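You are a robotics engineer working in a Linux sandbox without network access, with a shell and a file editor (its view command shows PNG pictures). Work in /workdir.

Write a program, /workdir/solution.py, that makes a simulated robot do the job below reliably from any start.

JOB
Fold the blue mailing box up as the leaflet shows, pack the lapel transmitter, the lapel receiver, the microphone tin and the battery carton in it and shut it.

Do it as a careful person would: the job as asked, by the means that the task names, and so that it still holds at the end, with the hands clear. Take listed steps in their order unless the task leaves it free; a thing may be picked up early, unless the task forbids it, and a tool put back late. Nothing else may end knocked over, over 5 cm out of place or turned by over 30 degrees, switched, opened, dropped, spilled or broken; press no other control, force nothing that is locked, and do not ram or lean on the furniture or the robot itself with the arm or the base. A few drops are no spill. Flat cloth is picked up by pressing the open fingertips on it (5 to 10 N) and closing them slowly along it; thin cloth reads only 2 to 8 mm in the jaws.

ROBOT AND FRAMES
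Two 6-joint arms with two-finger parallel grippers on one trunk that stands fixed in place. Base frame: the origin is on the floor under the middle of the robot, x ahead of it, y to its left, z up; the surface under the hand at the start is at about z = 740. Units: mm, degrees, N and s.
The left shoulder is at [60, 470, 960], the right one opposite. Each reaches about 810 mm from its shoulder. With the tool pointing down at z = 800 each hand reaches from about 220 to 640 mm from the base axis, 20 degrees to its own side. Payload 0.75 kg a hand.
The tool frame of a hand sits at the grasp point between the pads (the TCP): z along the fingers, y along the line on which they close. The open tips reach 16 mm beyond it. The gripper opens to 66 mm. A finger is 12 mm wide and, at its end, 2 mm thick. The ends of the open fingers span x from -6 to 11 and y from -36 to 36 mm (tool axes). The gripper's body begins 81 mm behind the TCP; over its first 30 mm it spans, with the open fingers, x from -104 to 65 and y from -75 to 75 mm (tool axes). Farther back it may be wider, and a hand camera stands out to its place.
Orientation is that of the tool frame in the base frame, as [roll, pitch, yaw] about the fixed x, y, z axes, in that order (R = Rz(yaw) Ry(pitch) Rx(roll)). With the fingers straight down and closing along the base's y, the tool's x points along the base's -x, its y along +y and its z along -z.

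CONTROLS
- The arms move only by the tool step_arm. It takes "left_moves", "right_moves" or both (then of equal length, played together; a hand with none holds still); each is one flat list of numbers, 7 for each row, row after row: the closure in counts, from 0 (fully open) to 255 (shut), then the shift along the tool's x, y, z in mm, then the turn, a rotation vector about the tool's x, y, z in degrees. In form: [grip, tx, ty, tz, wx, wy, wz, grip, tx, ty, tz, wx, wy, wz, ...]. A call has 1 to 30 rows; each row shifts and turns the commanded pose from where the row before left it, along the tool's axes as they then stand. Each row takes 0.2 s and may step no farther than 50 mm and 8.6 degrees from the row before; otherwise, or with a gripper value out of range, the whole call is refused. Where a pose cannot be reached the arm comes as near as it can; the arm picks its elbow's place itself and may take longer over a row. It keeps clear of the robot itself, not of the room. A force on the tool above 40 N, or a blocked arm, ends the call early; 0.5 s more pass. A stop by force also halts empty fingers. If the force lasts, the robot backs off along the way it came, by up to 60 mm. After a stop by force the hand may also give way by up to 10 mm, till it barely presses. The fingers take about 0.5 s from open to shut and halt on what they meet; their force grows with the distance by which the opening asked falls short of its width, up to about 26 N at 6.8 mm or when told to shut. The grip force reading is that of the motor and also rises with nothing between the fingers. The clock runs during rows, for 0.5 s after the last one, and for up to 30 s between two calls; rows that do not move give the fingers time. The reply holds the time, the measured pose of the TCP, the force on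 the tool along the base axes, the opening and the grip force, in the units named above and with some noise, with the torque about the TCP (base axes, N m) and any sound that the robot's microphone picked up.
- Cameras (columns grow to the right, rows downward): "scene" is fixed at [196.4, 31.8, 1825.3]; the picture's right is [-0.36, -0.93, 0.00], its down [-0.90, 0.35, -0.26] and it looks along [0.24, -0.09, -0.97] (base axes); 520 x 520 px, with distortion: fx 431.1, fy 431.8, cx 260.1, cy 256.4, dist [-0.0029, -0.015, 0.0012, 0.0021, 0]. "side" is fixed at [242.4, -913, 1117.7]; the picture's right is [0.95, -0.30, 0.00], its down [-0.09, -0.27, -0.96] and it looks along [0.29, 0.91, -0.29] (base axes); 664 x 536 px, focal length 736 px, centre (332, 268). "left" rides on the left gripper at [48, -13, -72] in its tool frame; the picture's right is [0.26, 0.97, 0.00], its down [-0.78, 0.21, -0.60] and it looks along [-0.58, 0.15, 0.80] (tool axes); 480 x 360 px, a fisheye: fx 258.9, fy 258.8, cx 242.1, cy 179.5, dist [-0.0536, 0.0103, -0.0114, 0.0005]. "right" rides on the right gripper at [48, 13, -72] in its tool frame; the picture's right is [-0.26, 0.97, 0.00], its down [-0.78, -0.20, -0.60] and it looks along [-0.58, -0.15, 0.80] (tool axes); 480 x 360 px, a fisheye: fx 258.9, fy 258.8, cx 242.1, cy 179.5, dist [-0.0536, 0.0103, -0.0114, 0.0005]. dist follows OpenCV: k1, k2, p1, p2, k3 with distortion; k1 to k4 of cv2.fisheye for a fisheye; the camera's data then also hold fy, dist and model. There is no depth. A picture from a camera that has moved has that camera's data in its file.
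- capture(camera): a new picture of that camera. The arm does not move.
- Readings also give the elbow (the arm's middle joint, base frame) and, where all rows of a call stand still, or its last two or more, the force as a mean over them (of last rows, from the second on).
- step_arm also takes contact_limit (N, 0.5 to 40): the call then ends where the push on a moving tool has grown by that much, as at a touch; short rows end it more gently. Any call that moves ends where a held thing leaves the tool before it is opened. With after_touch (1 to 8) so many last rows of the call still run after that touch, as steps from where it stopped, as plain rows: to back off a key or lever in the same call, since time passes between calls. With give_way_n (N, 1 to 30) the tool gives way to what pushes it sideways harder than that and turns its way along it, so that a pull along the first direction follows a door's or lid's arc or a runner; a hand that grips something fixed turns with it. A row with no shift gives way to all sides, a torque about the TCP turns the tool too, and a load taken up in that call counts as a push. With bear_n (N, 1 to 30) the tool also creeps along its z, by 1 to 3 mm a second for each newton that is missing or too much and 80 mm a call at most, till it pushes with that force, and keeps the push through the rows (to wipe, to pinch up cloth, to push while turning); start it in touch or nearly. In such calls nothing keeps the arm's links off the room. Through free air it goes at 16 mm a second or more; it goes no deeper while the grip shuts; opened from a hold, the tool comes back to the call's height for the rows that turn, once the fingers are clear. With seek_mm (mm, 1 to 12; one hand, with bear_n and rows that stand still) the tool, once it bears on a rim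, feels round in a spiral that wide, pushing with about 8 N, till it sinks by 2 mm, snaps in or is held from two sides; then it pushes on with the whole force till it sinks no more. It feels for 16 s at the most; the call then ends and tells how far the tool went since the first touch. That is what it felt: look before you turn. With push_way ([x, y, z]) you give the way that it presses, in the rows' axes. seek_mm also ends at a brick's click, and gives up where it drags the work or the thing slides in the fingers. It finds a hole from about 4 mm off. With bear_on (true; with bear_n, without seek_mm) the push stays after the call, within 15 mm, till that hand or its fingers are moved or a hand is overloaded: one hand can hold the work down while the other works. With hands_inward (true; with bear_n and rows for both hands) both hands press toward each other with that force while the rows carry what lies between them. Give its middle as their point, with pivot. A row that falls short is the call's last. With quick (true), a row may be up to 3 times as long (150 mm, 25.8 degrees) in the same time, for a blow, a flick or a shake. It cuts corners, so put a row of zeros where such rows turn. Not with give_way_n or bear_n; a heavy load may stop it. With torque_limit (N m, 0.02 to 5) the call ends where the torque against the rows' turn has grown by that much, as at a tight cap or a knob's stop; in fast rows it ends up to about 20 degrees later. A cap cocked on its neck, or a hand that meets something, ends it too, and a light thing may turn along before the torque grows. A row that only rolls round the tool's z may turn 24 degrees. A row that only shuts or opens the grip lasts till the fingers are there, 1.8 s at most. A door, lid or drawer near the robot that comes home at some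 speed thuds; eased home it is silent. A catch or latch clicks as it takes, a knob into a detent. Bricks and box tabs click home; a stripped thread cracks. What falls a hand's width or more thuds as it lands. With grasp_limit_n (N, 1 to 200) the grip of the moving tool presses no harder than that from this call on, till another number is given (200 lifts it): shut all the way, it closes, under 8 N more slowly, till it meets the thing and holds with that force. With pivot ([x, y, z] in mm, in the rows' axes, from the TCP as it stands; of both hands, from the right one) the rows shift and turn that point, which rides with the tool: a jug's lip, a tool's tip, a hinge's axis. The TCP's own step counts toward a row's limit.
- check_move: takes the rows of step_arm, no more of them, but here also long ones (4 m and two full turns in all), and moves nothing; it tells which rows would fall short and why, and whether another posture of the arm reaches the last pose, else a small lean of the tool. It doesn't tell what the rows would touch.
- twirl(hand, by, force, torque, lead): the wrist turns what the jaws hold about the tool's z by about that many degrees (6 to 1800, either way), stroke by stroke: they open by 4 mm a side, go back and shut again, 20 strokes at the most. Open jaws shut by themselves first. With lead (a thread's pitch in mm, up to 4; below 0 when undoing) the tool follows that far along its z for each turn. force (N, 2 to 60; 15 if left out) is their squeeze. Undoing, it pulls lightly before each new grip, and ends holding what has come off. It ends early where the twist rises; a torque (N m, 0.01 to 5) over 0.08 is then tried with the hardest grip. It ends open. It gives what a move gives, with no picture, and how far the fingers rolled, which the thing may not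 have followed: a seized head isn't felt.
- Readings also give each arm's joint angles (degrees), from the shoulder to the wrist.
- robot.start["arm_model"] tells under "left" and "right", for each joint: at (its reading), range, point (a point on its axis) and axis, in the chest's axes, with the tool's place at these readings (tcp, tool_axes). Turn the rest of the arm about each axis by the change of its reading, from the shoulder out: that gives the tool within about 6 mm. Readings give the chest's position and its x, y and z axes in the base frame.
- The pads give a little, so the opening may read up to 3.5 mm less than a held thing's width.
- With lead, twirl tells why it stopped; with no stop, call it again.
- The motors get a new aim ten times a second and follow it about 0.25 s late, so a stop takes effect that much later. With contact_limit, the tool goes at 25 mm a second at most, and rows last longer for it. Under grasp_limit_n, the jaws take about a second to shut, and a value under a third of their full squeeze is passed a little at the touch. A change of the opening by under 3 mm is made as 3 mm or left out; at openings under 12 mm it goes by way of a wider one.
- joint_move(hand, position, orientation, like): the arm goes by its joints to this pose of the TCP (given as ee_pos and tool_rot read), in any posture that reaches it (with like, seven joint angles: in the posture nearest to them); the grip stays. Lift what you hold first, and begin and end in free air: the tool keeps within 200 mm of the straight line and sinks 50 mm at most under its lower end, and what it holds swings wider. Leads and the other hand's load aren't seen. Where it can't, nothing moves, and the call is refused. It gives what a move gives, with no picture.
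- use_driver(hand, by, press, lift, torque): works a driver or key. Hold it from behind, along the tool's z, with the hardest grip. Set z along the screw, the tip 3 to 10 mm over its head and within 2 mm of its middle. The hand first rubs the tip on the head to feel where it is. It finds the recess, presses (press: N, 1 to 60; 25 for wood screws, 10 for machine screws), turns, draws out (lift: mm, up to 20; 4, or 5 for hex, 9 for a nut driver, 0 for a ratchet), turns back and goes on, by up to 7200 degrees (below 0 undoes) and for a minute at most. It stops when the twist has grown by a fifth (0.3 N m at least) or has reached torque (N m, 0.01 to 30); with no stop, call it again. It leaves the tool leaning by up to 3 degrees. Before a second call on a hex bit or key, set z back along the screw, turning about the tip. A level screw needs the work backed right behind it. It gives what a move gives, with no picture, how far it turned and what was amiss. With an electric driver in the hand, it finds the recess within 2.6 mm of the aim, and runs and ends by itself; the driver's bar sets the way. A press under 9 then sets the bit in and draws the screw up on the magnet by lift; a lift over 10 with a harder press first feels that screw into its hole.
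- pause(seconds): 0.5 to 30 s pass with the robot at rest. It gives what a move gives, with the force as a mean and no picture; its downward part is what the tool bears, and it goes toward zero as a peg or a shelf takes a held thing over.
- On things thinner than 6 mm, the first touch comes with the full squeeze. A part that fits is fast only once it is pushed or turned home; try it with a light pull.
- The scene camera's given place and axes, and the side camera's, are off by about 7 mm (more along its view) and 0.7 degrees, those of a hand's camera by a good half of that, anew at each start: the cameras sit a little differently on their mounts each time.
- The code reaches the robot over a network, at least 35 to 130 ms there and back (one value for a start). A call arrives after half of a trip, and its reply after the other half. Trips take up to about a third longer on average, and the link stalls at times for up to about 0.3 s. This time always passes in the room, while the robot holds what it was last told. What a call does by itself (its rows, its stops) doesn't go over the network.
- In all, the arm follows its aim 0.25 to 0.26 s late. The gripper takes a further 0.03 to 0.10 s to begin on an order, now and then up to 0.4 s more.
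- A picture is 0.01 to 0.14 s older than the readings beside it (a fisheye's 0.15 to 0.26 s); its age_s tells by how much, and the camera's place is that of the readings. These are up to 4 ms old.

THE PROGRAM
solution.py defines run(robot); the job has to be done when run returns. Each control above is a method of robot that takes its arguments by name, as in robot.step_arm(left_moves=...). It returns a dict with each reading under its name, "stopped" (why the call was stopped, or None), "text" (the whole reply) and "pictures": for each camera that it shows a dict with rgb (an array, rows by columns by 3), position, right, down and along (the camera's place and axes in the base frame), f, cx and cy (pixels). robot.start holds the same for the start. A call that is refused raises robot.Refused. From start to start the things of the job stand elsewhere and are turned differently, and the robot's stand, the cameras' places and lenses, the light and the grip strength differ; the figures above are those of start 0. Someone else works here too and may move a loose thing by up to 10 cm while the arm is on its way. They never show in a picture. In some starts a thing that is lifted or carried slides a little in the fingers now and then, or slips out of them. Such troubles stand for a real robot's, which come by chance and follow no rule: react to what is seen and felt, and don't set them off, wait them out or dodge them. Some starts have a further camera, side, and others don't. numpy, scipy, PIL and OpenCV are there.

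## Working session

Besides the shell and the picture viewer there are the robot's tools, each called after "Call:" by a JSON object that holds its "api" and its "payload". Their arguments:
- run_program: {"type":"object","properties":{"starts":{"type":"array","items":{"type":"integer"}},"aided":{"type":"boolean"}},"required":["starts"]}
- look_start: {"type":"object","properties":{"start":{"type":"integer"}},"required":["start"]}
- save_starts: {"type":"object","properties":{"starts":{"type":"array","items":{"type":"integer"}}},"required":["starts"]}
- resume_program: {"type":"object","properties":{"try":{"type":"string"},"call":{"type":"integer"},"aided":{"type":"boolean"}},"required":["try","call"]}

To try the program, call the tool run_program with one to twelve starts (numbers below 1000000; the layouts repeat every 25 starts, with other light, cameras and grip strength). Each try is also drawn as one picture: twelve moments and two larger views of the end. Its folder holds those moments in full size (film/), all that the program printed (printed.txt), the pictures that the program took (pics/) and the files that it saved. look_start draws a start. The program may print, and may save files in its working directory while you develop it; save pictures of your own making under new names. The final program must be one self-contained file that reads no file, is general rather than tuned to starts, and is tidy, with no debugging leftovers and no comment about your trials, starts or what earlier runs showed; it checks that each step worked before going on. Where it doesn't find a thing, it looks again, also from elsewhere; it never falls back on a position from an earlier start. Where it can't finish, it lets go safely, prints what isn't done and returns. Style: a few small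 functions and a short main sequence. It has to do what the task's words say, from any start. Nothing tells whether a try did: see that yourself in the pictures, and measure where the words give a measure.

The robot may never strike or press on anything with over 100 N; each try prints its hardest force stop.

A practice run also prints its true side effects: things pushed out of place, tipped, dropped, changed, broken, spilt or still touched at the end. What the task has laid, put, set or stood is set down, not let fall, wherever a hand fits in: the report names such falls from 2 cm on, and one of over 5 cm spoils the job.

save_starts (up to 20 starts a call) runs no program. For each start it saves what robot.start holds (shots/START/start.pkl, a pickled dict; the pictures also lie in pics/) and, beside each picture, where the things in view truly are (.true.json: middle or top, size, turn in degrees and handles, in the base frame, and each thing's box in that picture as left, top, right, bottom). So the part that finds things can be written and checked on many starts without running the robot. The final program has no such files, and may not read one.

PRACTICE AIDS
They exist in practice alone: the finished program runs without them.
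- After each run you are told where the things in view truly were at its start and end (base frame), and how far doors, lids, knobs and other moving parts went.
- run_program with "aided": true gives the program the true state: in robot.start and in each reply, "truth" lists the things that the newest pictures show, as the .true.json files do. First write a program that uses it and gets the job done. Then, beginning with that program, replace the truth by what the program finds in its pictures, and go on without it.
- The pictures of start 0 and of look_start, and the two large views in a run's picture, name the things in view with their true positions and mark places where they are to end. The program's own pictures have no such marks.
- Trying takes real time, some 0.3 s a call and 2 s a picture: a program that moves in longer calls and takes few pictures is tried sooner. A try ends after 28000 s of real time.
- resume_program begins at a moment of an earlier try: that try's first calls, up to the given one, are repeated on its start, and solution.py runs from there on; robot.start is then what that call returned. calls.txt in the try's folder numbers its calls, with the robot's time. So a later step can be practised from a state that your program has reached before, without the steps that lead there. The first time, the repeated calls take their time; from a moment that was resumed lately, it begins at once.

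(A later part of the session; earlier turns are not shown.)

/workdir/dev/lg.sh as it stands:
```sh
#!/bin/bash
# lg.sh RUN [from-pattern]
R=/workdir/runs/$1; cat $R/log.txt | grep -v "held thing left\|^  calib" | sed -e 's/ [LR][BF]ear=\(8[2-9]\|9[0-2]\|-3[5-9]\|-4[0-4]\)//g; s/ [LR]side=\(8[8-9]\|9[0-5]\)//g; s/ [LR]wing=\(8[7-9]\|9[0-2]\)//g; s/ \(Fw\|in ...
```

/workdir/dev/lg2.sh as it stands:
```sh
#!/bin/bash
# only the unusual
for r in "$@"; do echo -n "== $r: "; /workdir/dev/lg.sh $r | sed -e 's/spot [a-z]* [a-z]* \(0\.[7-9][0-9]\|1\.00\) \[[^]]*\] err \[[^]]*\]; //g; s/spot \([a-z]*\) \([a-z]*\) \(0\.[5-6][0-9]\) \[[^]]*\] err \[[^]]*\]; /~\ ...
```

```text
truly, at the start (base frame, mm): blue mailing box middle [380.0, -31.0, 741.0], turned 20.0 degrees; lapel transmitter middle [582.0, -278.0, 750.0], turned 11.0 degrees; blue mailing box inside top [380.0, -29.0, 743.0], turned 20.0 degrees; lapel receiver middle [617.0, -388.0, 750.0], turned -92.0 degrees; microphone tin middle [431.0, 357.0, 749.0], turned 63.0 degrees; battery carton middle [626.0, 308.0, 748.0], turned -44.0 degrees; blue mailing box left front ear middle [297.0, -176.0, 741.0], turned to -0.0 degrees (shut 90.0, open 0.0); blue mailing box front wall middle [417.0, -133.0, 741.0], turned to -0.0 degrees (shut 90.0, open 0.0); blue mailing box left side middle [260.0, -75.0, 741.0], turned to 0.0 degrees (shut 90.0, open 0.0); blue mailing box wall top middle [428.0, -161.0, 741.0], turned to -0.0 degrees (shut 90.0, open 0.0); blue mailing box inner wall middle [438.0, -188.0, 741.0], turned to -0.0 degrees (shut 90.0, open 0.0); blue mailing box back wall middle [343.0, 71.0, 741.0], turned to -0.0 degrees (shut 90.0, open 0.0); blue mailing box lid middle [308.0, 168.0, 741.0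], turned to -0.0 degrees (shut 90.0, open 0.0); blue mailing box right back ear middle [464.0, 114.0, 741.0], turned to 0.0 degrees (shut 90.0, open 0.0); blue mailing box right lid wing middle [418.0, 211.0, 741.0], turned to 0.0 degrees (shut 90.0, open 0.0); blue mailing box left back ear middle [223.0, 26.0, 741.0], turned to 0.0 degrees (shut 90.0, open 0.0)
truly, at the end (base frame, mm): blue mailing box middle [415.0, -25.0, 741.0], turned -2.0 degrees; lapel transmitter middle [459.0, -49.0, 753.0], turned -90.0 degrees; blue mailing box inside top [415.0, -24.0, 743.0], turned -2.0 degrees; lapel receiver middle [373.0, -49.0, 753.0], turned -91.0 degrees; microphone tin middle [456.0, 8.0, 752.0], turned -6.0 degrees; battery carton middle [372.0, 4.0, 751.0], turned -92.0 degrees; blue mailing box left front ear middle [341.0, -102.0, 768.0], turned to 89.6 degrees (shut 90.0, open 0.0); blue mailing box wall top middle [413.0, -104.0, 794.0], turned to 91.0 degrees (shut 90.0, open 0.0); blue mailing box front wall middle [413.0, -107.0, 768.0], turned to 89.5 degrees (shut 90.0, open 0.0); blue mailing box inner wall middle [413.0, -100.0, 768.0], turned to 88.2 degrees (shut 90.0, open 0.0); blue mailing box lid flap middle [413.0, -96.0, 767.0], turned to 85.4 degrees (shut 90.0, open 0.0); blue mailing box left back ear middle [345.0, 55.0, 768.0], turned to 89.5 degrees (shut 90.0, open 0.0)
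truly, parts that move: blue mailing box left front ear turns from 90 (shut) to 0 (open) degrees: -0 at the start, -69.5 to 153.5 on the way, 89.6 at the end; blue mailing box front wall turns from 90 (shut) to 0 (open) degrees: -0 at the start, -10.2 to 90.5 on the way, 89.5 at the end; blue mailing box left side turns from 90 (shut) to 0 (open) degrees: 0 at the start, 0 to 158 on the way, 89.9 at the end; blue mailing box wall top turns from 90 (shut) to 0 (open) degrees: -0 at the start, -0 to 97.8 on the way, 91 at the end; blue mailing box inner wall turns from 90 (shut) to 0 (open) degrees: -0 at the start, -0 to 109.8 on the way, 88.2 at the end; blue mailing box back wall turns from 90 (shut) to 0 (open) degrees: -0 at the start, -0.2 to 90.5 on the way, 87.9 at the end; blue mailing box lid turns from 90 (shut) to 0 (open) degrees: -0 at the start, -0.5 to 94.4 on the way, 94.3 at the end; blue mailing box right back ear turns from 90 (shut) to 0 (open) degrees: 0 at the start, -72.6 to 149.7 on the way, 84.4 at the end

start 80: the program ran to its end; ended at 1345 s after 617 calls; force stops 0; side effects: none; picture: runs/113_start80/film.png
truly, at the start (base frame, mm): blue mailing box middle [451.0, -54.0, 741.0], turned 17.0 degrees; lapel transmitter middle [473.0, -329.0, 750.0], turned -14.0 degrees; blue mailing box inside top [451.0, -52.0, 743.0], turned 17.0 degrees; lapel receiver middle [628.0, -361.0, 750.0], turned -119.0 degrees; microphone tin middle [562.0, 298.0, 749.0], turned 133.0 degrees; battery carton middle [512.0, 439.0, 748.0], turned -14.0 degrees; blue mailing box left front ear middle [359.0, -193.0, 741.0], turned to -0.0 degrees (shut 90.0, open 0.0); blue mailing box left lid wing middle [277.0, 118.0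, 741.0], turned to 0.0 degrees (shut 90.0, open 0.0); blue mailing box lid middle [390.0, 149.0, 741.0], turned to 0.0 degrees (shut 90.0, open 0.0); blue mailing box left side middle [328.0, -90.0, 741.0], turned to 0.0 degrees (shut 90.0, open 0.0); blue mailing box front wall middle [482.0, -157.0, 741.0], turned to -0.0 degrees (shut 90.0, open 0.0); blue mailing box wall top middle [491.0, -186.0, 741.0], turned to -0.0 degrees (shut 90.0, open 0.0); blue mailing box inner wall middle [499.0, -214.0, 741.0], turned to -0.0 degrees (shut 90.0, open 0.0); blue mailing box lid flap middle [362.0, 243.0, 741.0], turned to 0.0 degrees (shut 90.0, open 0.0); blue mailing box back wall middle [420.0, 50.0, 741.0], turned to -0.0 degrees (shut 90.0, open 0.0); blue mailing box left back ear middle [297.0, 13.0, 741.0], turned to 0.0 degrees (shut 90.0, open 0.0)
truly, at the end (base frame, mm): blue mailing box middle [414.0, -25.0, 741.0], turned -2.0 degrees; lapel transmitter middle [458.0, -48.0, 753.0], turned -93.0 degrees; blue mailing box inside top [414.0, -23.0, 743.0], turned -2.0 degrees; lapel receiver middle [373.0, -49.0, 753.0], turned -91.0 degrees; microphone tin middle [453.0, 8.0, 752.0], turned 106.0 degrees; battery carton middle [376.0, 6.0, 751.0], turned -91.0 degrees; blue mailing box left front ear middle [340.0, -101.0, 768.0], turned to 89.6 degrees (shut 90.0, open 0.0); blue mailing box wall top middle [412.0, -103.0, 795.0], turned to 89.3 degrees (shut 90.0, open 0.0); blue mailing box front wall middle [412.0, -107.0, 768.0], turned to 89.5 degrees (shut 90.0, open 0.0); blue mailing box inner wall middle [412.0, -99.0, 769.0], turned to 89.9 degrees (shut 90.0, open 0.0); blue mailing box lid flap middle [412.0, -95.0, 767.0], turned to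 85.5 degrees (shut 90.0, open 0.0); blue mailing box left back ear middle [344.0, 56.0, 768.0], turned to 89.5 degrees (shut 90.0, open 0.0)
truly, parts that move: blue mailing box left front ear turns from 90 (shut) to 0 (open) degrees: -0 at the start, -69.7 to 157.6 on the way, 89.6 at the end; blue mailing box left lid wing turns from 90 (shut) to 0 (open) degrees: 0 at the start, 0 to 148.2 on the way, 88.1 at the end; blue mailing box lid turns from 90 (shut) to 0 (open) degrees: 0 at the start, -1.1 to 94.2 on the way, 94.2 at the end; blue mailing box left side turns from 90 (shut) to 0 (open) degrees: 0 at the start, 0 to 158.2 on the way, 89.9 at the end; blue mailing box front wall turns from 90 (shut) to 0 (open) degrees: -0 at the start, -0 to 90.5 on the way, 89.5 at the end; blue mailing box wall top turns from 90 (shut) to 0 (open) degrees: -0 at the start, -0 to 97.5 on the way, 89.3 at the end; blue mailing box inner wall turns from 90 (shut) to 0 (open) degrees: -0 at the start, -0 to 110.4 on the way, 89.9 at the end; blue mailing box lid flap turns from 90 (shut) to 0 (open) degrees: 0 at the start, -0.1 to 125.5 on the way, 85.5 at the end

start 83: the program ran to its end; ended at 1234 s after 567 calls; force stops 0; side effects: none; picture: runs/113_start83/film.png
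truly, at the start (base frame, mm): blue mailing box middle [375.0, 64.0, 741.0], turned -34.0 degrees; lapel transmitter middle [445.0, -357.0, 750.0], turned 172.0 degrees; blue mailing box inside top [376.0, 66.0, 743.0], turned -34.0 degrees; lapel receiver middle [345.0, -229.0, 750.0], turned 41.0 degrees; microphone tin middle [387.0, 585.0, 749.0], turned 156.0 degrees; battery carton middle [337.0, 468.0, 748.0], turned 150.0 degrees; blue mailing box front wall middle [315.0, -25.0, 741.0], turned to -0.0 degrees (shut 90.0, open 0.0); blue mailing box wall top middle [298.0, -50.0, 741.0], turned to -0.0 degrees (shut 90.0, open 0.0); blue mailing box inner wall middle [282.0, -75.0, 741.0], turned to -0.0 degrees (shut 90.0, open 0.0); blue mailing box left lid wing middle [398.0, 308.0, 741.0], turned to 0.0 degrees (shut 90.0, open 0.0); blue mailing box right front ear middle [421.0, -96.0, 741.0], turned to -0.0 degrees (shut 90.0, open 0.0); blue mailing box lid middle [493.0, 240.0, 741.0], turned to 0.0 degrees (shut 90.0, open 0.0); blue mailing box right side middle [481.0, -7.0, 741.0], turned to 0.0 degrees (shut 90.0, open 0.0); blue mailing box lid flap middle [548.0, 321.0, 741.0], turned to 0.0 degrees (shut 90.0, open 0.0); blue mailing box left front ear middle [209.0, 47.0, 741.0], turned to -0.0 degrees (shut 90.0, open 0.0); blue mailing box left back ear middle [329.0, 225.0, 741.0], turned to 0.0 degrees (shut 90.0, open 0.0)
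truly, at the end (base frame, mm): blue mailing box middle [414.0, -24.0, 741.0], turned -2.0 degrees; lapel transmitter middle [447.0, -47.0, 753.0], turned 89.0 degrees; blue mailing box inside top [414.0, -22.0, 743.0], turned -2.0 degrees; lapel receiver middle [366.0, -45.0, 753.0], turned -91.0 degrees; microphone tin middle [453.0, 8.0, 752.0], turned 44.0 degrees; battery carton middle [373.0, 9.0, 751.0], turned 88.0 degrees; blue mailing box left front ear middle [339.0, -100.0, 768.0], turned to 89.6 degrees (shut 90.0, open 0.0); blue mailing box wall top middle [411.0, -102.0, 794.0], turned to 91.6 degrees (shut 90.0, open 0.0); blue mailing box front wall middle [411.0, -105.0, 768.0], turned to 89.5 degrees (shut 90.0, open 0.0); blue mailing box inner wall middle [411.0, -98.0, 768.0], turned to 87.6 degrees (shut 90.0, open 0.0); blue mailing box lid flap middle [411.0, -94.0, 767.0], turned to 85.5 degrees (shut 90.0, open 0.0); blue mailing box left back ear middle [344.0, 57.0, 768.0], turned to 89.5 degrees (shut 90.0, open 0.0)
truly, parts that move: blue mailing box front wall turns from 90 (shut) to 0 (open) degrees: -0 at the start, -0 to 90.5 on the way, 89.5 at the end; blue mailing box wall top turns from 90 (shut) to 0 (open) degrees: -0 at the start, -0 to 96.9 on the way, 91.6 at the end; blue mailing box inner wall turns from 90 (shut) to 0 (open) degrees: -0 at the start, -0 to 108.9 on the way, 87.6 at the end; blue mailing box left lid wing turns from 90 (shut) to 0 (open) degrees: 0 at the start, 0 to 147.6 on the way, 88.1 at the end; blue mailing box right front ear turns from 90 (shut) to 0 (open) degrees: -0 at the start, -66.5 to 151.1 on the way, 89.6 at the end; blue mailing box lid turns from 90 (shut) to 0 (open) degrees: 0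 at the start, -0.7 to 94.5 on the way, 94.3 at the end; blue mailing box right side turns from 90 (shut) to 0 (open) degrees: 0 at the start, 0 to 159.2 on the way, 89.8 at the end; blue mailing box lid flap turns from 90 (shut) to 0 (open) degrees: 0 at the start, 0 to 122.7 on the way, 85.5 at the end

start 85: the program ran to its end; ended at 1219 s after 578 calls; force stops 1, the hardest at 40 N; side effects: none; picture: runs/113_start85/film.png
truly, at the start (base frame, mm): blue mailing box middle [388.0, -31.0, 741.0], turned 1.0 degrees; lapel transmitter middle [514.0, -312.0, 750.0], turned -90.0 degrees; blue mailing box inside top [388.0, -30.0, 743.0], turned 1.0 degrees; lapel receiver middle [383.0, -343.0, 750.0], turned -22.0 degrees; microphone tin middle [565.0, 422.0, 749.0], turned -160.0 degrees; battery carton middle [548.0, 304.0, 748.0], turned 34.0 degrees; blue mailing box left lid wing middle [268.0, 182.0, 741.0], turned to 0.0 degrees (shut 90.0, open 0.0); blue mailing box lid middle [385.0, 180.0, 741.0], turned to 0.0 degrees (shut 90.0, open 0.0); blue mailing box back wall middle [387.0, 77.0, 741.0], turned to -0.0 degrees (shut 90.0, open 0.0); blue mailing box left back ear middle [259.0, 74.0, 741.0], turned to 0.0 degrees (shut 90.0, open 0.0); blue mailing box lid flap middle [384.0, 278.0, 741.0], turned to 0.0 degrees (shut 90.0, open 0.0); blue mailing box left side middle [260.0, -33.0, 741.0], turned to 0.0 degrees (shut 90.0, open 0.0); blue mailing box front wall middle [389.0, -140.0, 741.0], turned to -0.0 degrees (shut 90.0, open 0.0); blue mailing box left front ear middle [261.0, -141.0, 741.0], turned to -0.0 degrees (shut 90.0, open 0.0); blue mailing box wall top middle [390.0, -170.0, 741.0],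 turned to -0.0 degrees (shut 90.0, open 0.0); blue mailing box inner wall middle [390.0, -199.0, 741.0], turned to -0.0 degrees (shut 90.0, open 0.0)
truly, at the end (base frame, mm): blue mailing box middle [415.0, -17.0, 741.0], turned 0.0 degrees; lapel transmitter middle [457.0, -39.0, 753.0], turned -91.0 degrees; blue mailing box inside top [415.0, -15.0, 743.0], turned 0.0 degrees; lapel receiver middle [374.0, -41.0, 753.0], turned -90.0 degrees; microphone tin middle [453.0, 24.0, 752.0], turned 119.0 degrees; battery carton middle [370.0, 16.0, 751.0], turned 89.0 degrees; blue mailing box left front ear middle [342.0, -95.0, 768.0], turned to 89.6 degrees (shut 90.0, open 0.0); blue mailing box wall top middle [415.0, -95.0, 795.0], turned to 89.5 degrees (shut 90.0, open 0.0); blue mailing box front wall middle [415.0, -99.0, 768.0], turned to 89.5 degrees (shut 90.0, open 0.0); blue mailing box inner wall middle [415.0, -92.0, 769.0], turned to 89.7 degrees (shut 90.0, open 0.0); blue mailing box lid flap middle [415.0, -87.0, 767.0], turned to 85.5 degrees (shut 90.0, open 0.0)
truly, parts that move: blue mailing box left lid wing turns from 90 (shut) to 0 (open) degrees: 0 at the start, 0 to 149.5 on the way, 88.1 at the end; blue mailing box lid turns from 90 (shut) to 0 (open) degrees: 0 at the start, -1.2 to 94.3 on the way, 94.3 at the end; blue mailing box back wall turns from 90 (shut) to 0 (open) degrees: -0 at the start, -0.1 to 90.5 on the way, 87.7 at the end; blue mailing box left back ear turns from 90 (shut) to 0 (open) degrees: 0 at the start, -71.6 to 153.1 on the way, 89.5 at the end; blue mailing box lid flap turns from 90 (shut) to 0 (open) degrees: 0 at the start, 0 to 121.1 on the way, 85.5 at the end; blue mailing box left side turns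 from 90 (shut) to 0 (open) degrees: 0 at the start, 0 to 158.8 on the way, 89.9 at the end; blue mailing box front wall turns from 90 (shut) to 0 (open) degrees: -0 at the start, -0 to 90.6 on the way, 89.5 at the end; blue mailing box left front ear turns from 90 (shut) to 0 (open) degrees: -0 at the start, -71.7 to 151.1 on the way, 89.6 at the end

start 89: the program ran to its end; ended at 1354 s after 613 calls; force stops 0; side effects: none; picture: runs/113_start89/film.png
truly, at the start (base frame, mm): blue mailing box middle [468.0, 45.0, 741.0], turned -178.0 degrees; lapel transmitter middle [453.0, -394.0, 750.0], turned -91.0 degrees; blue mailing box inside top [468.0, 43.0, 743.0], turned -178.0 degrees; lapel receiver middle [513.0, -314.0, 750.0], turned -76.0 degrees; microphone tin middle [589.0, 347.0, 749.0], turned 150.0 degrees; battery carton middle [371.0, 361.0, 748.0], turned 123.0 degrees; blue mailing box right back ear middle [344.0, -68.0, 741.0], turned to 0.0 degrees (shut 90.0, open 0.0); blue mailing box right lid wing middle [358.0, -174.0, 741.0], turned to 0.0 degrees (shut 90.0, open 0.0); blue mailing box back wall middle [472.0, -64.0, 741.0], turned to -0.0 degrees (shut 90.0, open 0.0); blue mailing box right side middle [339.0, 40.0, 741.0], turned to 0.0 degrees (shut 90.0, open 0.0); blue mailing box lid middle [475.0, -167.0, 741.0], turned to 0.0 degrees (shut 90.0, open 0.0); blue mailing box right front ear middle [336.0, 147.0, 741.0], turned to -0.0 degrees (shut 90.0, open 0.0); blue mailing box lid flap middle [479.0, -265.0, 741.0], turned to 0.0 degrees (shut 90.0, open 0.0); blue mailing box front wall middle [464.0, 153.0, 741.0], turned to -0.0 degrees (shut 90.0, open 0.0); blue mailing box wall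 top middle [462.0, 183.0, 741.0], turned to -0.0 degrees (shut 90.0, open 0.0); blue mailing box left lid wing middle [593.0, -166.0, 741.0], turned to 0.0 degrees (shut 90.0, open 0.0)
truly, at the end (base frame, mm): blue mailing box middle [406.0, 38.0, 741.0], turned -180.0 degrees; lapel transmitter middle [455.0, 7.0, 753.0], turned -89.0 degrees; blue mailing box inside top [406.0, 36.0, 743.0], turned -180.0 degrees; lapel receiver middle [361.0, -5.0, 753.0], turned -94.0 degrees; microphone tin middle [450.0, 62.0, 752.0], turned 115.0 degrees; battery carton middle [359.0, 51.0, 751.0], turned 76.0 degrees; blue mailing box right front ear middle [334.0, 116.0, 768.0], turned to 89.6 degrees (shut 90.0, open 0.0); blue mailing box wall top middle [406.0, 116.0, 794.0], turned to 94.8 degrees (shut 90.0, open 0.0); blue mailing box front wall middle [406.0, 119.0, 768.0], turned to 89.5 degrees (shut 90.0, open 0.0); blue mailing box inner wall middle [406.0, 112.0, 768.0], turned to 84.4 degrees (shut 90.0, open 0.0); blue mailing box lid flap middle [406.0, 108.0, 767.0], turned to 85.6 degrees (shut 90.0, open 0.0)
truly, parts that move: blue mailing box right back ear turns from 90 (shut) to 0 (open) degrees: 0 at the start, -73.2 to 154.4 on the way, 89.5 at the end; blue mailing box right lid wing turns from 90 (shut) to 0 (open) degrees: 0 at the start, 0 to 150.9 on the way, 89.2 at the end; blue mailing box back wall turns from 90 (shut) to 0 (open) degrees: -0 at the start, -0.1 to 90.5 on the way, 87.7 at the end; blue mailing box right side turns from 90 (shut) to 0 (open) degrees: 0 at the start, 0 to 159.3 on the way, 89.8 at the end; blue mailing box lid turns from 90 (shut) to 0 (open) degrees: 0 at the start, -1 to 94.7 on the way, 94.1 at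 the end; blue mailing box right front ear turns from 90 (shut) to 0 (open) degrees: -0 at the start, -73.2 to 154.3 on the way, 89.6 at the end; blue mailing box lid flap turns from 90 (shut) to 0 (open) degrees: 0 at the start, 0 to 122 on the way, 85.6 at the end; blue mailing box front wall turns from 90 (shut) to 0 (open) degrees: -0 at the start, -0 to 90.5 on the way, 89.5 at the end

start 90: the program ran to its end; ended at 1204 s after 570 calls; force stops 0; side effects: none; picture: runs/113_start90/film.png
truly, at the start (base frame, mm): blue mailing box middle [444.0, -81.0, 741.0], turned 17.0 degrees; lapel transmitter middle [522.0, -424.0, 750.0], turned -85.0 degrees; blue mailing box inside top [444.0, -79.0, 743.0], turned 17.0 degrees; lapel receiver middle [412.0, -380.0, 750.0], turned -82.0 degrees; microphone tin middle [267.0, 292.0, 749.0], turned 91.0 degrees; battery carton middle [409.0, 385.0, 748.0], turned -128.0 degrees; blue mailing box lid middle [384.0, 121.0, 741.0], turned to 0.0 degrees (shut 90.0, open 0.0); blue mailing box left lid wing middle [270.0, 91.0, 741.0], turned to 0.0 degrees (shut 90.0, open 0.0); blue mailing box back wall middle [413.0, 23.0, 741.0], turned to -0.0 degrees (shut 90.0, open 0.0); blue mailing box lid flap middle [355.0, 216.0, 741.0], turned to 0.0 degrees (shut 90.0, open 0.0); blue mailing box left back ear middle [291.0, -15.0, 741.0], turned to 0.0 degrees (shut 90.0, open 0.0); blue mailing box left front ear middle [353.0, -221.0, 741.0], turned to -0.0 degrees (shut 90.0, open 0.0); blue mailing box right lid wing middle [495.0, 158.0, 741.0], turned to 0.0 degrees (shut 90.0, open 0.0); blue mailing box left side middle [322.0, -118.0, 741.0], turned to 0.0 degrees (shut 90.0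, open 0.0); blue mailing box front wall middle [476.0, -185.0, 741.0], turned to -0.0 degrees (shut 90.0, open 0.0); blue mailing box wall top middle [484.0, -213.0, 741.0], turned to -0.0 degrees (shut 90.0, open 0.0)
truly, at the end (base frame, mm): blue mailing box middle [412.0, -24.0, 741.0], turned -1.0 degrees; lapel transmitter middle [455.0, -46.0, 753.0], turned -91.0 degrees; blue mailing box inside top [412.0, -22.0, 743.0], turned -1.0 degrees; lapel receiver middle [371.0, -48.0, 753.0], turned -92.0 degrees; microphone tin middle [448.0, 7.0, 752.0], turned 41.0 degrees; battery carton middle [371.0, 7.0, 751.0], turned -92.0 degrees; blue mailing box left front ear middle [339.0, -101.0, 768.0], turned to 89.6 degrees (shut 90.0, open 0.0); blue mailing box wall top middle [411.0, -102.0, 795.0], turned to 90.0 degrees (shut 90.0, open 0.0); blue mailing box front wall middle [411.0, -106.0, 768.0], turned to 89.5 degrees (shut 90.0, open 0.0); blue mailing box inner wall middle [411.0, -99.0, 768.0], turned to 89.2 degrees (shut 90.0, open 0.0); blue mailing box lid flap middle [411.0, -94.0, 768.0], turned to 85.9 degrees (shut 90.0, open 0.0)
truly, parts that move: blue mailing box lid turns from 90 (shut) to 0 (open) degrees: 0 at the start, -1.1 to 94.3 on the way, 93.9 at the end; blue mailing box left lid wing turns from 90 (shut) to 0 (open) degrees: 0 at the start, 0 to 149.4 on the way, 88.1 at the end; blue mailing box back wall turns from 90 (shut) to 0 (open) degrees: -0 at the start, -0.1 to 90.5 on the way, 88 at the end; blue mailing box lid flap turns from 90 (shut) to 0 (open) degrees: 0 at the start, 0 to 124.5 on the way, 85.9 at the end; blue mailing box left back ear turns from 90 (shut) to 0 (open) degrees: 0 at the start, -69.4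 to 154.2 on the way, 89.5 at the end; blue mailing box left front ear turns from 90 (shut) to 0 (open) degrees: -0 at the start, -69.4 to 157.1 on the way, 89.6 at the end; blue mailing box right lid wing turns from 90 (shut) to 0 (open) degrees: 0 at the start, 0 to 160.5 on the way, 89.5 at the end; blue mailing box left side turns from 90 (shut) to 0 (open) degrees: 0 at the start, 0 to 158.1 on the way, 89.9 at the end

start 92: the program ran to its end; ended at 1195 s after 572 calls; force stops 0; side effects: none; picture: runs/113_start92/film.png
truly, at the start (base frame, mm): blue mailing box middle [409.0, -120.0, 741.0], turned 17.0 degrees; lapel transmitter middle [555.0, -396.0, 750.0], turned -116.0 degrees; blue mailing box inside top [409.0, -118.0, 743.0], turned 17.0 degrees; lapel receiver middle [433.0, -569.0, 750.0], turned 178.0 degrees; microphone tin middle [521.0, 388.0, 749.0], turned 127.0 degrees; battery carton middle [526.0, 282.0, 748.0], turned 124.0 degrees; blue mailing box left front ear middle [319.0, -260.0, 741.0], turned to -0.0 degrees (shut 90.0, open 0.0); blue mailing box lid middle [346.0, 82.0, 741.0], turned to -0.0 degrees (shut 90.0, open 0.0); blue mailing box back wall middle [377.0, -16.0, 741.0], turned to -0.0 degrees (shut 90.0, open 0.0); blue mailing box left side middle [287.0, -158.0, 741.0], turned to 0.0 degrees (shut 90.0, open 0.0); blue mailing box front wall middle [442.0, -223.0, 741.0], turned to -0.0 degrees (shut 90.0, open 0.0); blue mailing box wall top middle [451.0, -251.0, 741.0], turned to -0.0 degrees (shut 90.0, open 0.0); blue mailing box left lid wing middle [233.0, 50.0, 741.0], turned to 0.0 degrees (shut 90.0, open 0.0); blue mailing box inner wall middle [459.0, -279.0, 741.0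], turned to -0.0 degrees (shut 90.0, open 0.0); blue mailing box left back ear middle [255.0, -55.0, 741.0], turned to 0.0 degrees (shut 90.0, open 0.0); blue mailing box right lid wing middle [457.0, 120.0, 741.0], turned to 0.0 degrees (shut 90.0, open 0.0)
truly, at the end (base frame, mm): blue mailing box middle [417.0, -18.0, 741.0], turned -1.0 degrees; lapel transmitter middle [458.0, -43.0, 753.0], turned -91.0 degrees; blue mailing box inside top [417.0, -17.0, 743.0], turned -1.0 degrees; lapel receiver middle [373.0, -41.0, 753.0], turned -90.0 degrees; microphone tin middle [458.0, 17.0, 752.0], turned 52.0 degrees; battery carton middle [369.0, 12.0, 751.0], turned 88.0 degrees; blue mailing box left front ear middle [343.0, -95.0, 768.0], turned to 89.6 degrees (shut 90.0, open 0.0); blue mailing box wall top middle [415.0, -97.0, 795.0], turned to 89.8 degrees (shut 90.0, open 0.0); blue mailing box front wall middle [415.0, -100.0, 768.0], turned to 89.5 degrees (shut 90.0, open 0.0); blue mailing box inner wall middle [415.0, -93.0, 768.0], turned to 89.5 degrees (shut 90.0, open 0.0); blue mailing box lid flap middle [415.0, -88.0, 766.0], turned to 85.2 degrees (shut 90.0, open 0.0)
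truly, parts that move: blue mailing box left front ear turns from 90 (shut) to 0 (open) degrees: -0 at the start, -69.8 to 153.9 on the way, 89.6 at the end; blue mailing box lid turns from 90 (shut) to 0 (open) degrees: -0 at the start, -1.6 to 94.7 on the way, 94.6 at the end; blue mailing box back wall turns from 90 (shut) to 0 (open) degrees: -0 at the start, -0.2 to 90.5 on the way, 87.8 at the end; blue mailing box left side turns from 90 (shut) to 0 (open) degrees: 0 at the start, 0 to 158.2 on the way, 89.9 at the end; blue mailing box front wall turns from 90 (shut) to 0 (open) degrees: -0 at the start, -0 to 90.5 on the way, 89.5 at the end; blue mailing box wall top turns from 90 (shut) to 0 (open) degrees: -0 at the start, -0 to 97.4 on the way, 89.8 at the end; blue mailing box left lid wing turns from 90 (shut) to 0 (open) degrees: 0 at the start, 0 to 146.6 on the way, 88.1 at the end; blue mailing box inner wall turns from 90 (shut) to 0 (open) degrees: -0 at the start, -0 to 111 on the way, 89.5 at the end

start 97: the program ran to its end; ended at 1407 s after 640 calls; force stops 0; side effects: none; picture: runs/113_start97/film.png
truly, at the start (base frame, mm): blue mailing box middle [411.0, -75.0, 741.0], turned 25.0 degrees; lapel transmitter middle [605.0, -430.0, 750.0], turned 44.0 degrees; blue mailing box inside top [410.0, -73.0, 743.0], turned 25.0 degrees; lapel receiver middle [377.0, -322.0, 750.0], turned 25.0 degrees; microphone tin middle [400.0, 299.0, 749.0], turned 74.0 degrees; battery carton middle [596.0, 369.0, 748.0], turned -138.0 degrees; blue mailing box left side middle [294.0, -129.0, 741.0], turned to 0.0 degrees (shut 90.0, open 0.0); blue mailing box left front ear middle [340.0, -226.0, 741.0], turned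 to -0.0 degrees (shut 90.0, open 0.0); blue mailing box left back ear middle [249.0, -31.0, 741.0], turned to 0.0 degrees (shut 90.0, open 0.0); blue mailing box front wall middle [456.0, -173.0, 741.0], turned to -0.0 degrees (shut 90.0, open 0.0); blue mailing box wall top middle [469.0, -200.0, 741.0], turned to -0.0 degrees (shut 90.0, open 0.0); blue mailing box back wall middle [365.0, 23.0, 741.0], turned to -0.0 degrees (shut 90.0, open 0.0); blue mailing box lid middle [321.0, 117.0, 741.0], turned to -0.0 degrees (shut 90.0, open 0.0); blue mailing box inner wall middle [482.0, -226.0, 741.0], turned to -0.0 degrees (shut 90.0, open 0.0); blue mailing box lid flap middle [279.0, 206.0, 741.0], turned to 0.0 degrees (shut 90.0, open 0.0); blue mailing box right lid wing middle [426.0, 170.0, 741.0], turned to 0.0 degrees (shut 90.0, open 0.0)
truly, at the end (base frame, mm): blue mailing box middle [379.0, -213.0, 741.0], turned -8.0 degrees; lapel transmitter middle [415.0, -238.0, 753.0], turned 82.0 degrees; blue mailing box inside top [379.0, -212.0, 743.0], turned -8.0 degrees; lapel receiver middle [332.0, -225.0, 753.0], turned 82.0 degrees; microphone tin middle [430.0, -172.0, 752.0], turned 9.0 degrees; battery carton middle [339.0, -170.0, 751.0], turned -99.0 degrees; blue mailing box wall top middle [368.0, -291.0, 794.0], turned to 94.9 degrees (shut 90.0, open 0.0); blue mailing box left front ear middle [296.0, -281.0, 768.0], turned to 89.6 degrees (shut 90.0, open 0.0); blue mailing box front wall middle [368.0, -294.0, 768.0], turned to 89.5 degrees (shut 90.0, open 0.0); blue mailing box inner wall middle [369.0, -287.0, 768.0], turned to 84.3 degrees (shut 90.0, open 0.0); blue mailing box right front ear middle [440.0, -301.0, 768.0], turned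 to 89.6 degrees (shut 90.0, open 0.0); blue mailing box left side middle [278.0, -199.0, 768.0], turned to 89.8 degrees (shut 90.0, open 0.0); blue mailing box right side middle [479.0, -227.0, 768.0], turned to 89.8 degrees (shut 90.0, open 0.0); blue mailing box left back ear middle [318.0, -124.0, 768.0], turned to 86.4 degrees (shut 90.0, open 0.0); blue mailing box left lid wing middle [303.0, -53.0, 855.0], turned to 89.9 degrees (shut 90.0, open 0.0); blue mailing box back wall middle [393.0, -113.0, 760.0], turned to 42.6 degrees (shut 90.0, open 0.0)
truly, parts that move: blue mailing box left side turns from 90 (shut) to 0 (open) degrees: 0 at the start, 0 to 159.3 on the way, 89.8 at the end; blue mailing box left front ear turns from 90 (shut) to 0 (open) degrees: -0 at the start, -73.2 to 152.9 on the way, 89.6 at the end; blue mailing box left back ear turns from 90 (shut) to 0 (open) degrees: 0 at the start, -73.2 to 150.4 on the way, 86.4 at the end; blue mailing box front wall turns from 90 (shut) to 0 (open) degrees: -0 at the start, -0 to 90.5 on the way, 89.5 at the end; blue mailing box wall top turns from 90 (shut) to 0 (open) degrees: -0 at the start, -0 to 97 on the way, 94.9 at the end; blue mailing box back wall turns from 90 (shut) to 0 (open) degrees: -0 at the start, -0.1 to 90.5 on the way, 42.6 at the end; blue mailing box lid turns from 90 (shut) to 0 (open) degrees: -0 at the start, -0.9 to 32.9 on the way, 26.1 at the end; blue mailing box inner wall turns from 90 (shut) to 0 (open) degrees: -0 at the start, -0 to 109.6 on the way, 84.3 at the end
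Stopped: the lid does not swing over. Not done: shut the lid.

start 99: the program ran to its end; ended at 1193 s after 565 calls; force stops 0; side effects: none; picture: runs/113_start99/film.png
truly, at the start (base frame, mm): blue mailing box middle [420.0, -53.0, 741.0], turned 5.0 degrees; lapel transmitter middle [496.0, -461.0, 750.0], turned -166.0 degrees; blue mailing box inside top [420.0, -52.0, 743.0], turned 5.0 degrees; lapel receiver middle [406.0, -351.0, 750.0], turned -98.0 degrees; microphone tin middle [652.0, 244.0, 749.0], turned 166.0 degrees; battery carton middle [534.0, 273.0, 748.0], turned -36.0 degrees; blue mailing box left back ear middle [283.0, 43.0, 741.0], turned to 0.0 degrees (shut 90.0, open 0.0); blue mailing box left lid wing middle [285.0, 151.0, 741.0], turned to 0.0 degrees (shut 90.0, open 0.0); blue mailing box back wall middle [411.0, 55.0, 741.0], turned to -0.0 degrees (shut 90.0, open 0.0); blue mailing box lid middle [402.0, 157.0, 741.0], turned to 0.0 degrees (shut 90.0, open 0.0); blue mailing box wall top middle [432.0, -191.0, 741.0], turned to -0.0 degrees (shut 90.0, open 0.0); blue mailing box left front ear middle [301.0, -171.0, 741.0], turned to -0.0 degrees (shut 90.0, open 0.0); blue mailing box inner wall middle [434.0, -220.0, 741.0], turned to -0.0 degrees (shut 90.0, open 0.0); blue mailing box front wall middle [429.0, -161.0, 741.0], turned to -0.0 degrees (shut 90.0, open 0.0); blue mailing box left side middle [292.0, -64.0, 741.0], turned to 0.0 degrees (shut 90.0, open 0.0); blue mailing box lid flap middle [394.0, 255.0, 741.0], turned to 0.0 degrees (shut 90.0, open 0.0)
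truly, at the end (base frame, mm): blue mailing box middle [410.0, -15.0, 741.0], turned -2.0 degrees; lapel transmitter middle [452.0, -39.0, 753.0], turned -90.0 degrees; blue mailing box inside top [410.0, -14.0, 743.0], turned -2.0 degrees; lapel receiver middle [369.0, -38.0, 753.0], turned -92.0 degrees; microphone tin middle [450.0, 23.0, 752.0], turned 141.0 degrees; battery carton middle [365.0, 17.0, 751.0], turned -92.0 degrees; blue mailing box left front ear middle [335.0, -91.0, 768.0], turned to 89.6 degrees (shut 90.0, open 0.0); blue mailing box wall top middle [408.0, -94.0, 794.0], turned to 90.8 degrees (shut 90.0, open 0.0); blue mailing box front wall middle [407.0, -97.0, 768.0], turned to 89.5 degrees (shut 90.0, open 0.0); blue mailing box inner wall middle [408.0, -90.0, 768.0], turned to 88.5 degrees (shut 90.0, open 0.0); blue mailing box lid flap middle [408.0, -85.0, 767.0], turned to 85.5 degrees (shut 90.0, open 0.0); blue mailing box left back ear middle [341.0, 66.0, 768.0], turned to 89.5 degrees (shut 90.0, open 0.0)
truly, parts that move: blue mailing box left back ear turns from 90 (shut) to 0 (open) degrees: 0 at the start, -70.1 to 154.8 on the way, 89.5 at the end; blue mailing box left lid wing turns from 90 (shut) to 0 (open) degrees: 0 at the start, 0 to 148.2 on the way, 88.1 at the end; blue mailing box back wall turns from 90 (shut) to 0 (open) degrees: -0 at the start, -0.1 to 90.5 on the way, 87.8 at the end; blue mailing box lid turns from 90 (shut) to 0 (open) degrees: 0 at the start, -0.9 to 94.6 on the way, 94.3 at the end; blue mailing box wall top turns from 90 (shut) to 0 (open) degrees: -0 at the start, -0 to 97.5 on the way, 90.8 at the end; blue mailing box left front ear turns from 90 (shut) to 0 (open) degrees: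 -0 at the start, -70.2 to 152.2 on the way, 89.6 at the end; blue mailing box inner wall turns from 90 (shut) to 0 (open) degrees: -0 at the start, -0 to 109.7 on the way, 88.5 at the end; blue mailing box front wall turns from 90 (shut) to 0 (open) degrees: -0 at the start, -0 to 90.6 on the way, 89.5 at the end
```

```bash
cd /workdir; dev/lg2.sh 113_start{75,76,77,79,80,83,85,89,90,92,97,99}
```

```text
== 113_start75: 63 clr tin; spot scene receiver 0.46 NOT FOUND; ok; 76 clr carton; spot scene receiver 0.46 NOT FOUND; ok; L10 L6 228 turn_ears -1; covered front ear+ 0.18; ok  LFear=93; 249 turn_ears 1 ok  LFear=93; 284 roll_front; 313 {'stopped in row 1 (left hand)': 'F 40 N; 319 click; ok  wtop=92; 331 back; covered flap 0.06; ok; L9 L6 L6 496 pack transmitter; spot scene receiver 0.48 NOT FOUND; off [-10 1]; ok; 510 pack receiver; spot scene receiver 0.47 NOT FOUND; off [-10 0]; ok; [-3 2] [-5 -1] 552 shut; t 90 69 114; t 89 75 113; t 89 78 112; ok  flap=86 wtop=92; 
== 113_start76: 34 clr transmitter; spot scene receiver 0.43 NOT FOUND; ok; 50 clr receiver; spot scene receiver 0.43 NOT FOUND; spot left receiver 0.32 NOT FOUND; ok; 59 clr tin; spot scene receiver 0.43 NOT FOUND; ok; 72 clr carton; spot scene receiver 0.43 NOT FOUND; ok; L9 L7 266 roll_front; 298 {'stopped in row 1 (left hand)': 'F 40 N; 301 click; ok  inw=85 wtop=94; 313 back ok  inw=87 wtop=92; 341 wing 1 ok L10  inw=87 wtop=92; 385 wing -1 ok L6  inw=87 wtop=92; 425 flap ok L4  inw=87 wtop=92; 455 bring_between_hands ok  inw=87 wtop=92; 470 pack transmitter; spot scene receiver 0.42 NOT FOUND; ~right transmitter 0.67; off [-1 1]; ok  inw=87 wtop=92; 484 pack receiver; spot scene receiver 0.43 NOT FOUND; off [-7 -2]; ok  inw=87 wtop=92; [-3 -3] [-4 -2] 526 shut; t 90 69 112; t 89 76 109; t 88 80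 106; ok  inw=87 flap=86 wtop=92; 
== 113_start77: 50 clr receiver; TROUBLE 58 the receiver is not in the fingers') [450, 104] 3; L11 L6 rf L10 L8 L6 [-11 -2] [-1 -3] [-4 -2] 508 pack carton; TROUBLE 517 the carton is not in the fingers') [404, -19] 1 Bw=2; [-7 -4] 537 shut; t 90 69 113; t 89 76 113; t 88 79 112; ok  flap=85; 
== 113_start79: L10 L7 215 turn_ears -1; TROUBLE 228 an ear does not go round') [436, -84] -1; rf L9 L6 L5 [-1 -1] [-2 -1] [-2 -4] [-4 -5] 563 shut; t 90 73 114; t 90 76 113; t 89 79 111; ok  flap=85; 
== 113_start80: 50 clr receiver; TROUBLE 58 the receiver is not in the fingers') [451, -54] 17; L9 L4 rf L9 L6 439 flap; covered flap 0.99; TROUBLE 470 the flap has not stayed folded') [420, -131] 0; 476 flap ok L5 L6; [-1 -1] [0 -3] [-3 -5] [1 -2] 572 shut; t 88 77 109; t 88 81 105; t 87 84 97; ok  flap=86; 
== 113_start83: 34 clr transmitter; nf ok; 50 clr receiver; nf TROUBLE 57 the receiver is not where it was seen') [375, 64] -34; 63 clr receiver; nf ok; 76 clr tin; nf nf nf ok; 89 clr carton; nf ok; L10 L6 rf L10 L7 L6 466 pack transmitter; nf off [-11 -1]; ok; 480 pack receiver; nf off [-7 -2]; ok; 494 pack tin; nf off [-3 -6]; ok; [-1 -2] 522 shut; t 89 74 111; t 88 78 109; t 89 80 106; ok  flap=86 wtop=92; 
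== 113_start85: 50 clr receiver; TROUBLE 58 the receiver is not in the fingers') [388, -31] 1; 77 clr tin; TROUBLE 85 the tin is not in the fingers') [388, -31] 1; L9 L7 279 roll_front; 312 {'stopped in row 1 (left hand)': 'F 40 N; 315 click; ok; L8 L6 L6 [-2 -2] [-1 -3] [-5 3] [-6 0] 533 shut; t 90 69 113; t 90 75 114; t 90 78 112; ok  flap=86; 
== 113_start89: L9 L7 rf L9 L8 L6 476 pack transmitter; nf off [1 3]; ok; 490 pack receiver; nf off [-0 1]; ok; 504 pack tin; nf off [-3 0]; ok; 518 pack carton; nf off [-2 1]; ok; 532 shut; TROUBLE 554 the box has moved') [399, 189] -178 Bw=44 lid=18 wtop=94; 560 shut; t 88 75 113; t 88 78 110; t 88 81 107; ok  inw=84 flap=86 wtop=95; 
== 113_start90: L10 L6 rf L9 L6 L6 [-2 -1] [-0 -3] [-6 -8] [-1 -3] 525 shut; t 90 72 116; t 90 74 114; t 90 77 112; ok  flap=86; 
== 113_start92: 34 clr transmitter; spot scene receiver 0.37 NOT FOUND; ok; 50 clr receiver; spot scene receiver 0.37 NOT FOUND; spot left receiver 0.32 NOT FOUND; ok; 59 clr tin; spot scene receiver 0.37 NOT FOUND; ok; 72 clr carton; spot scene receiver 0.37 NOT FOUND; ok; L11 L5 rf L9 L7 L6 471 pack transmitter; spot scene receiver 0.37 NOT FOUND; off [-3 -1]; ok; 485 pack receiver; spot scene receiver 0.37 NOT FOUND; off [-3 -1]; ok; [-1 -3] [-8 -4] 527 shut; t 90 70 110; t 89 75 110; t 89 79 106; ok  flap=85; 
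== 113_start97: L10 L6 rf 324 back; covered flap 0.07; ok; L10 L6 L6 [-10 -1] [-7 -0] [1 5] [-6 1] 553 shut; TROUBLE 575 the box cannot be made out') [390, -201] -5 Bw=46 lid=15 wtop=94; 581 shut; TROUBLE 595 the lid does not swing over') [390, -201] -5 Bw=8 inw=85 wtop=94; 601 shut; TROUBLE 615 the lid does not swing over') [386, -207] -6 Bw=40 inw=85 wtop=95; 621 shut; TROUBLE 634 the lid does not swing over') [384, -206] -7 Bw=43 inw=85 wtop=94; 
Stopped: the lid does not swing over Not done: shut the lid.
== 113_start99: L11 L6 rf L8 L6 L7 464 pack transmitter; nf off [-2 -1]; ok; 478 pack receiver; nf off [-0 -3]; ok; 492 pack tin; nf off [-3 0]; ok; 506 pack carton; nf off [-5 -2]; ok; 520 shut; t 89 73 116; t 90 75 115; t 89 78 112; ok  flap=86; 
```

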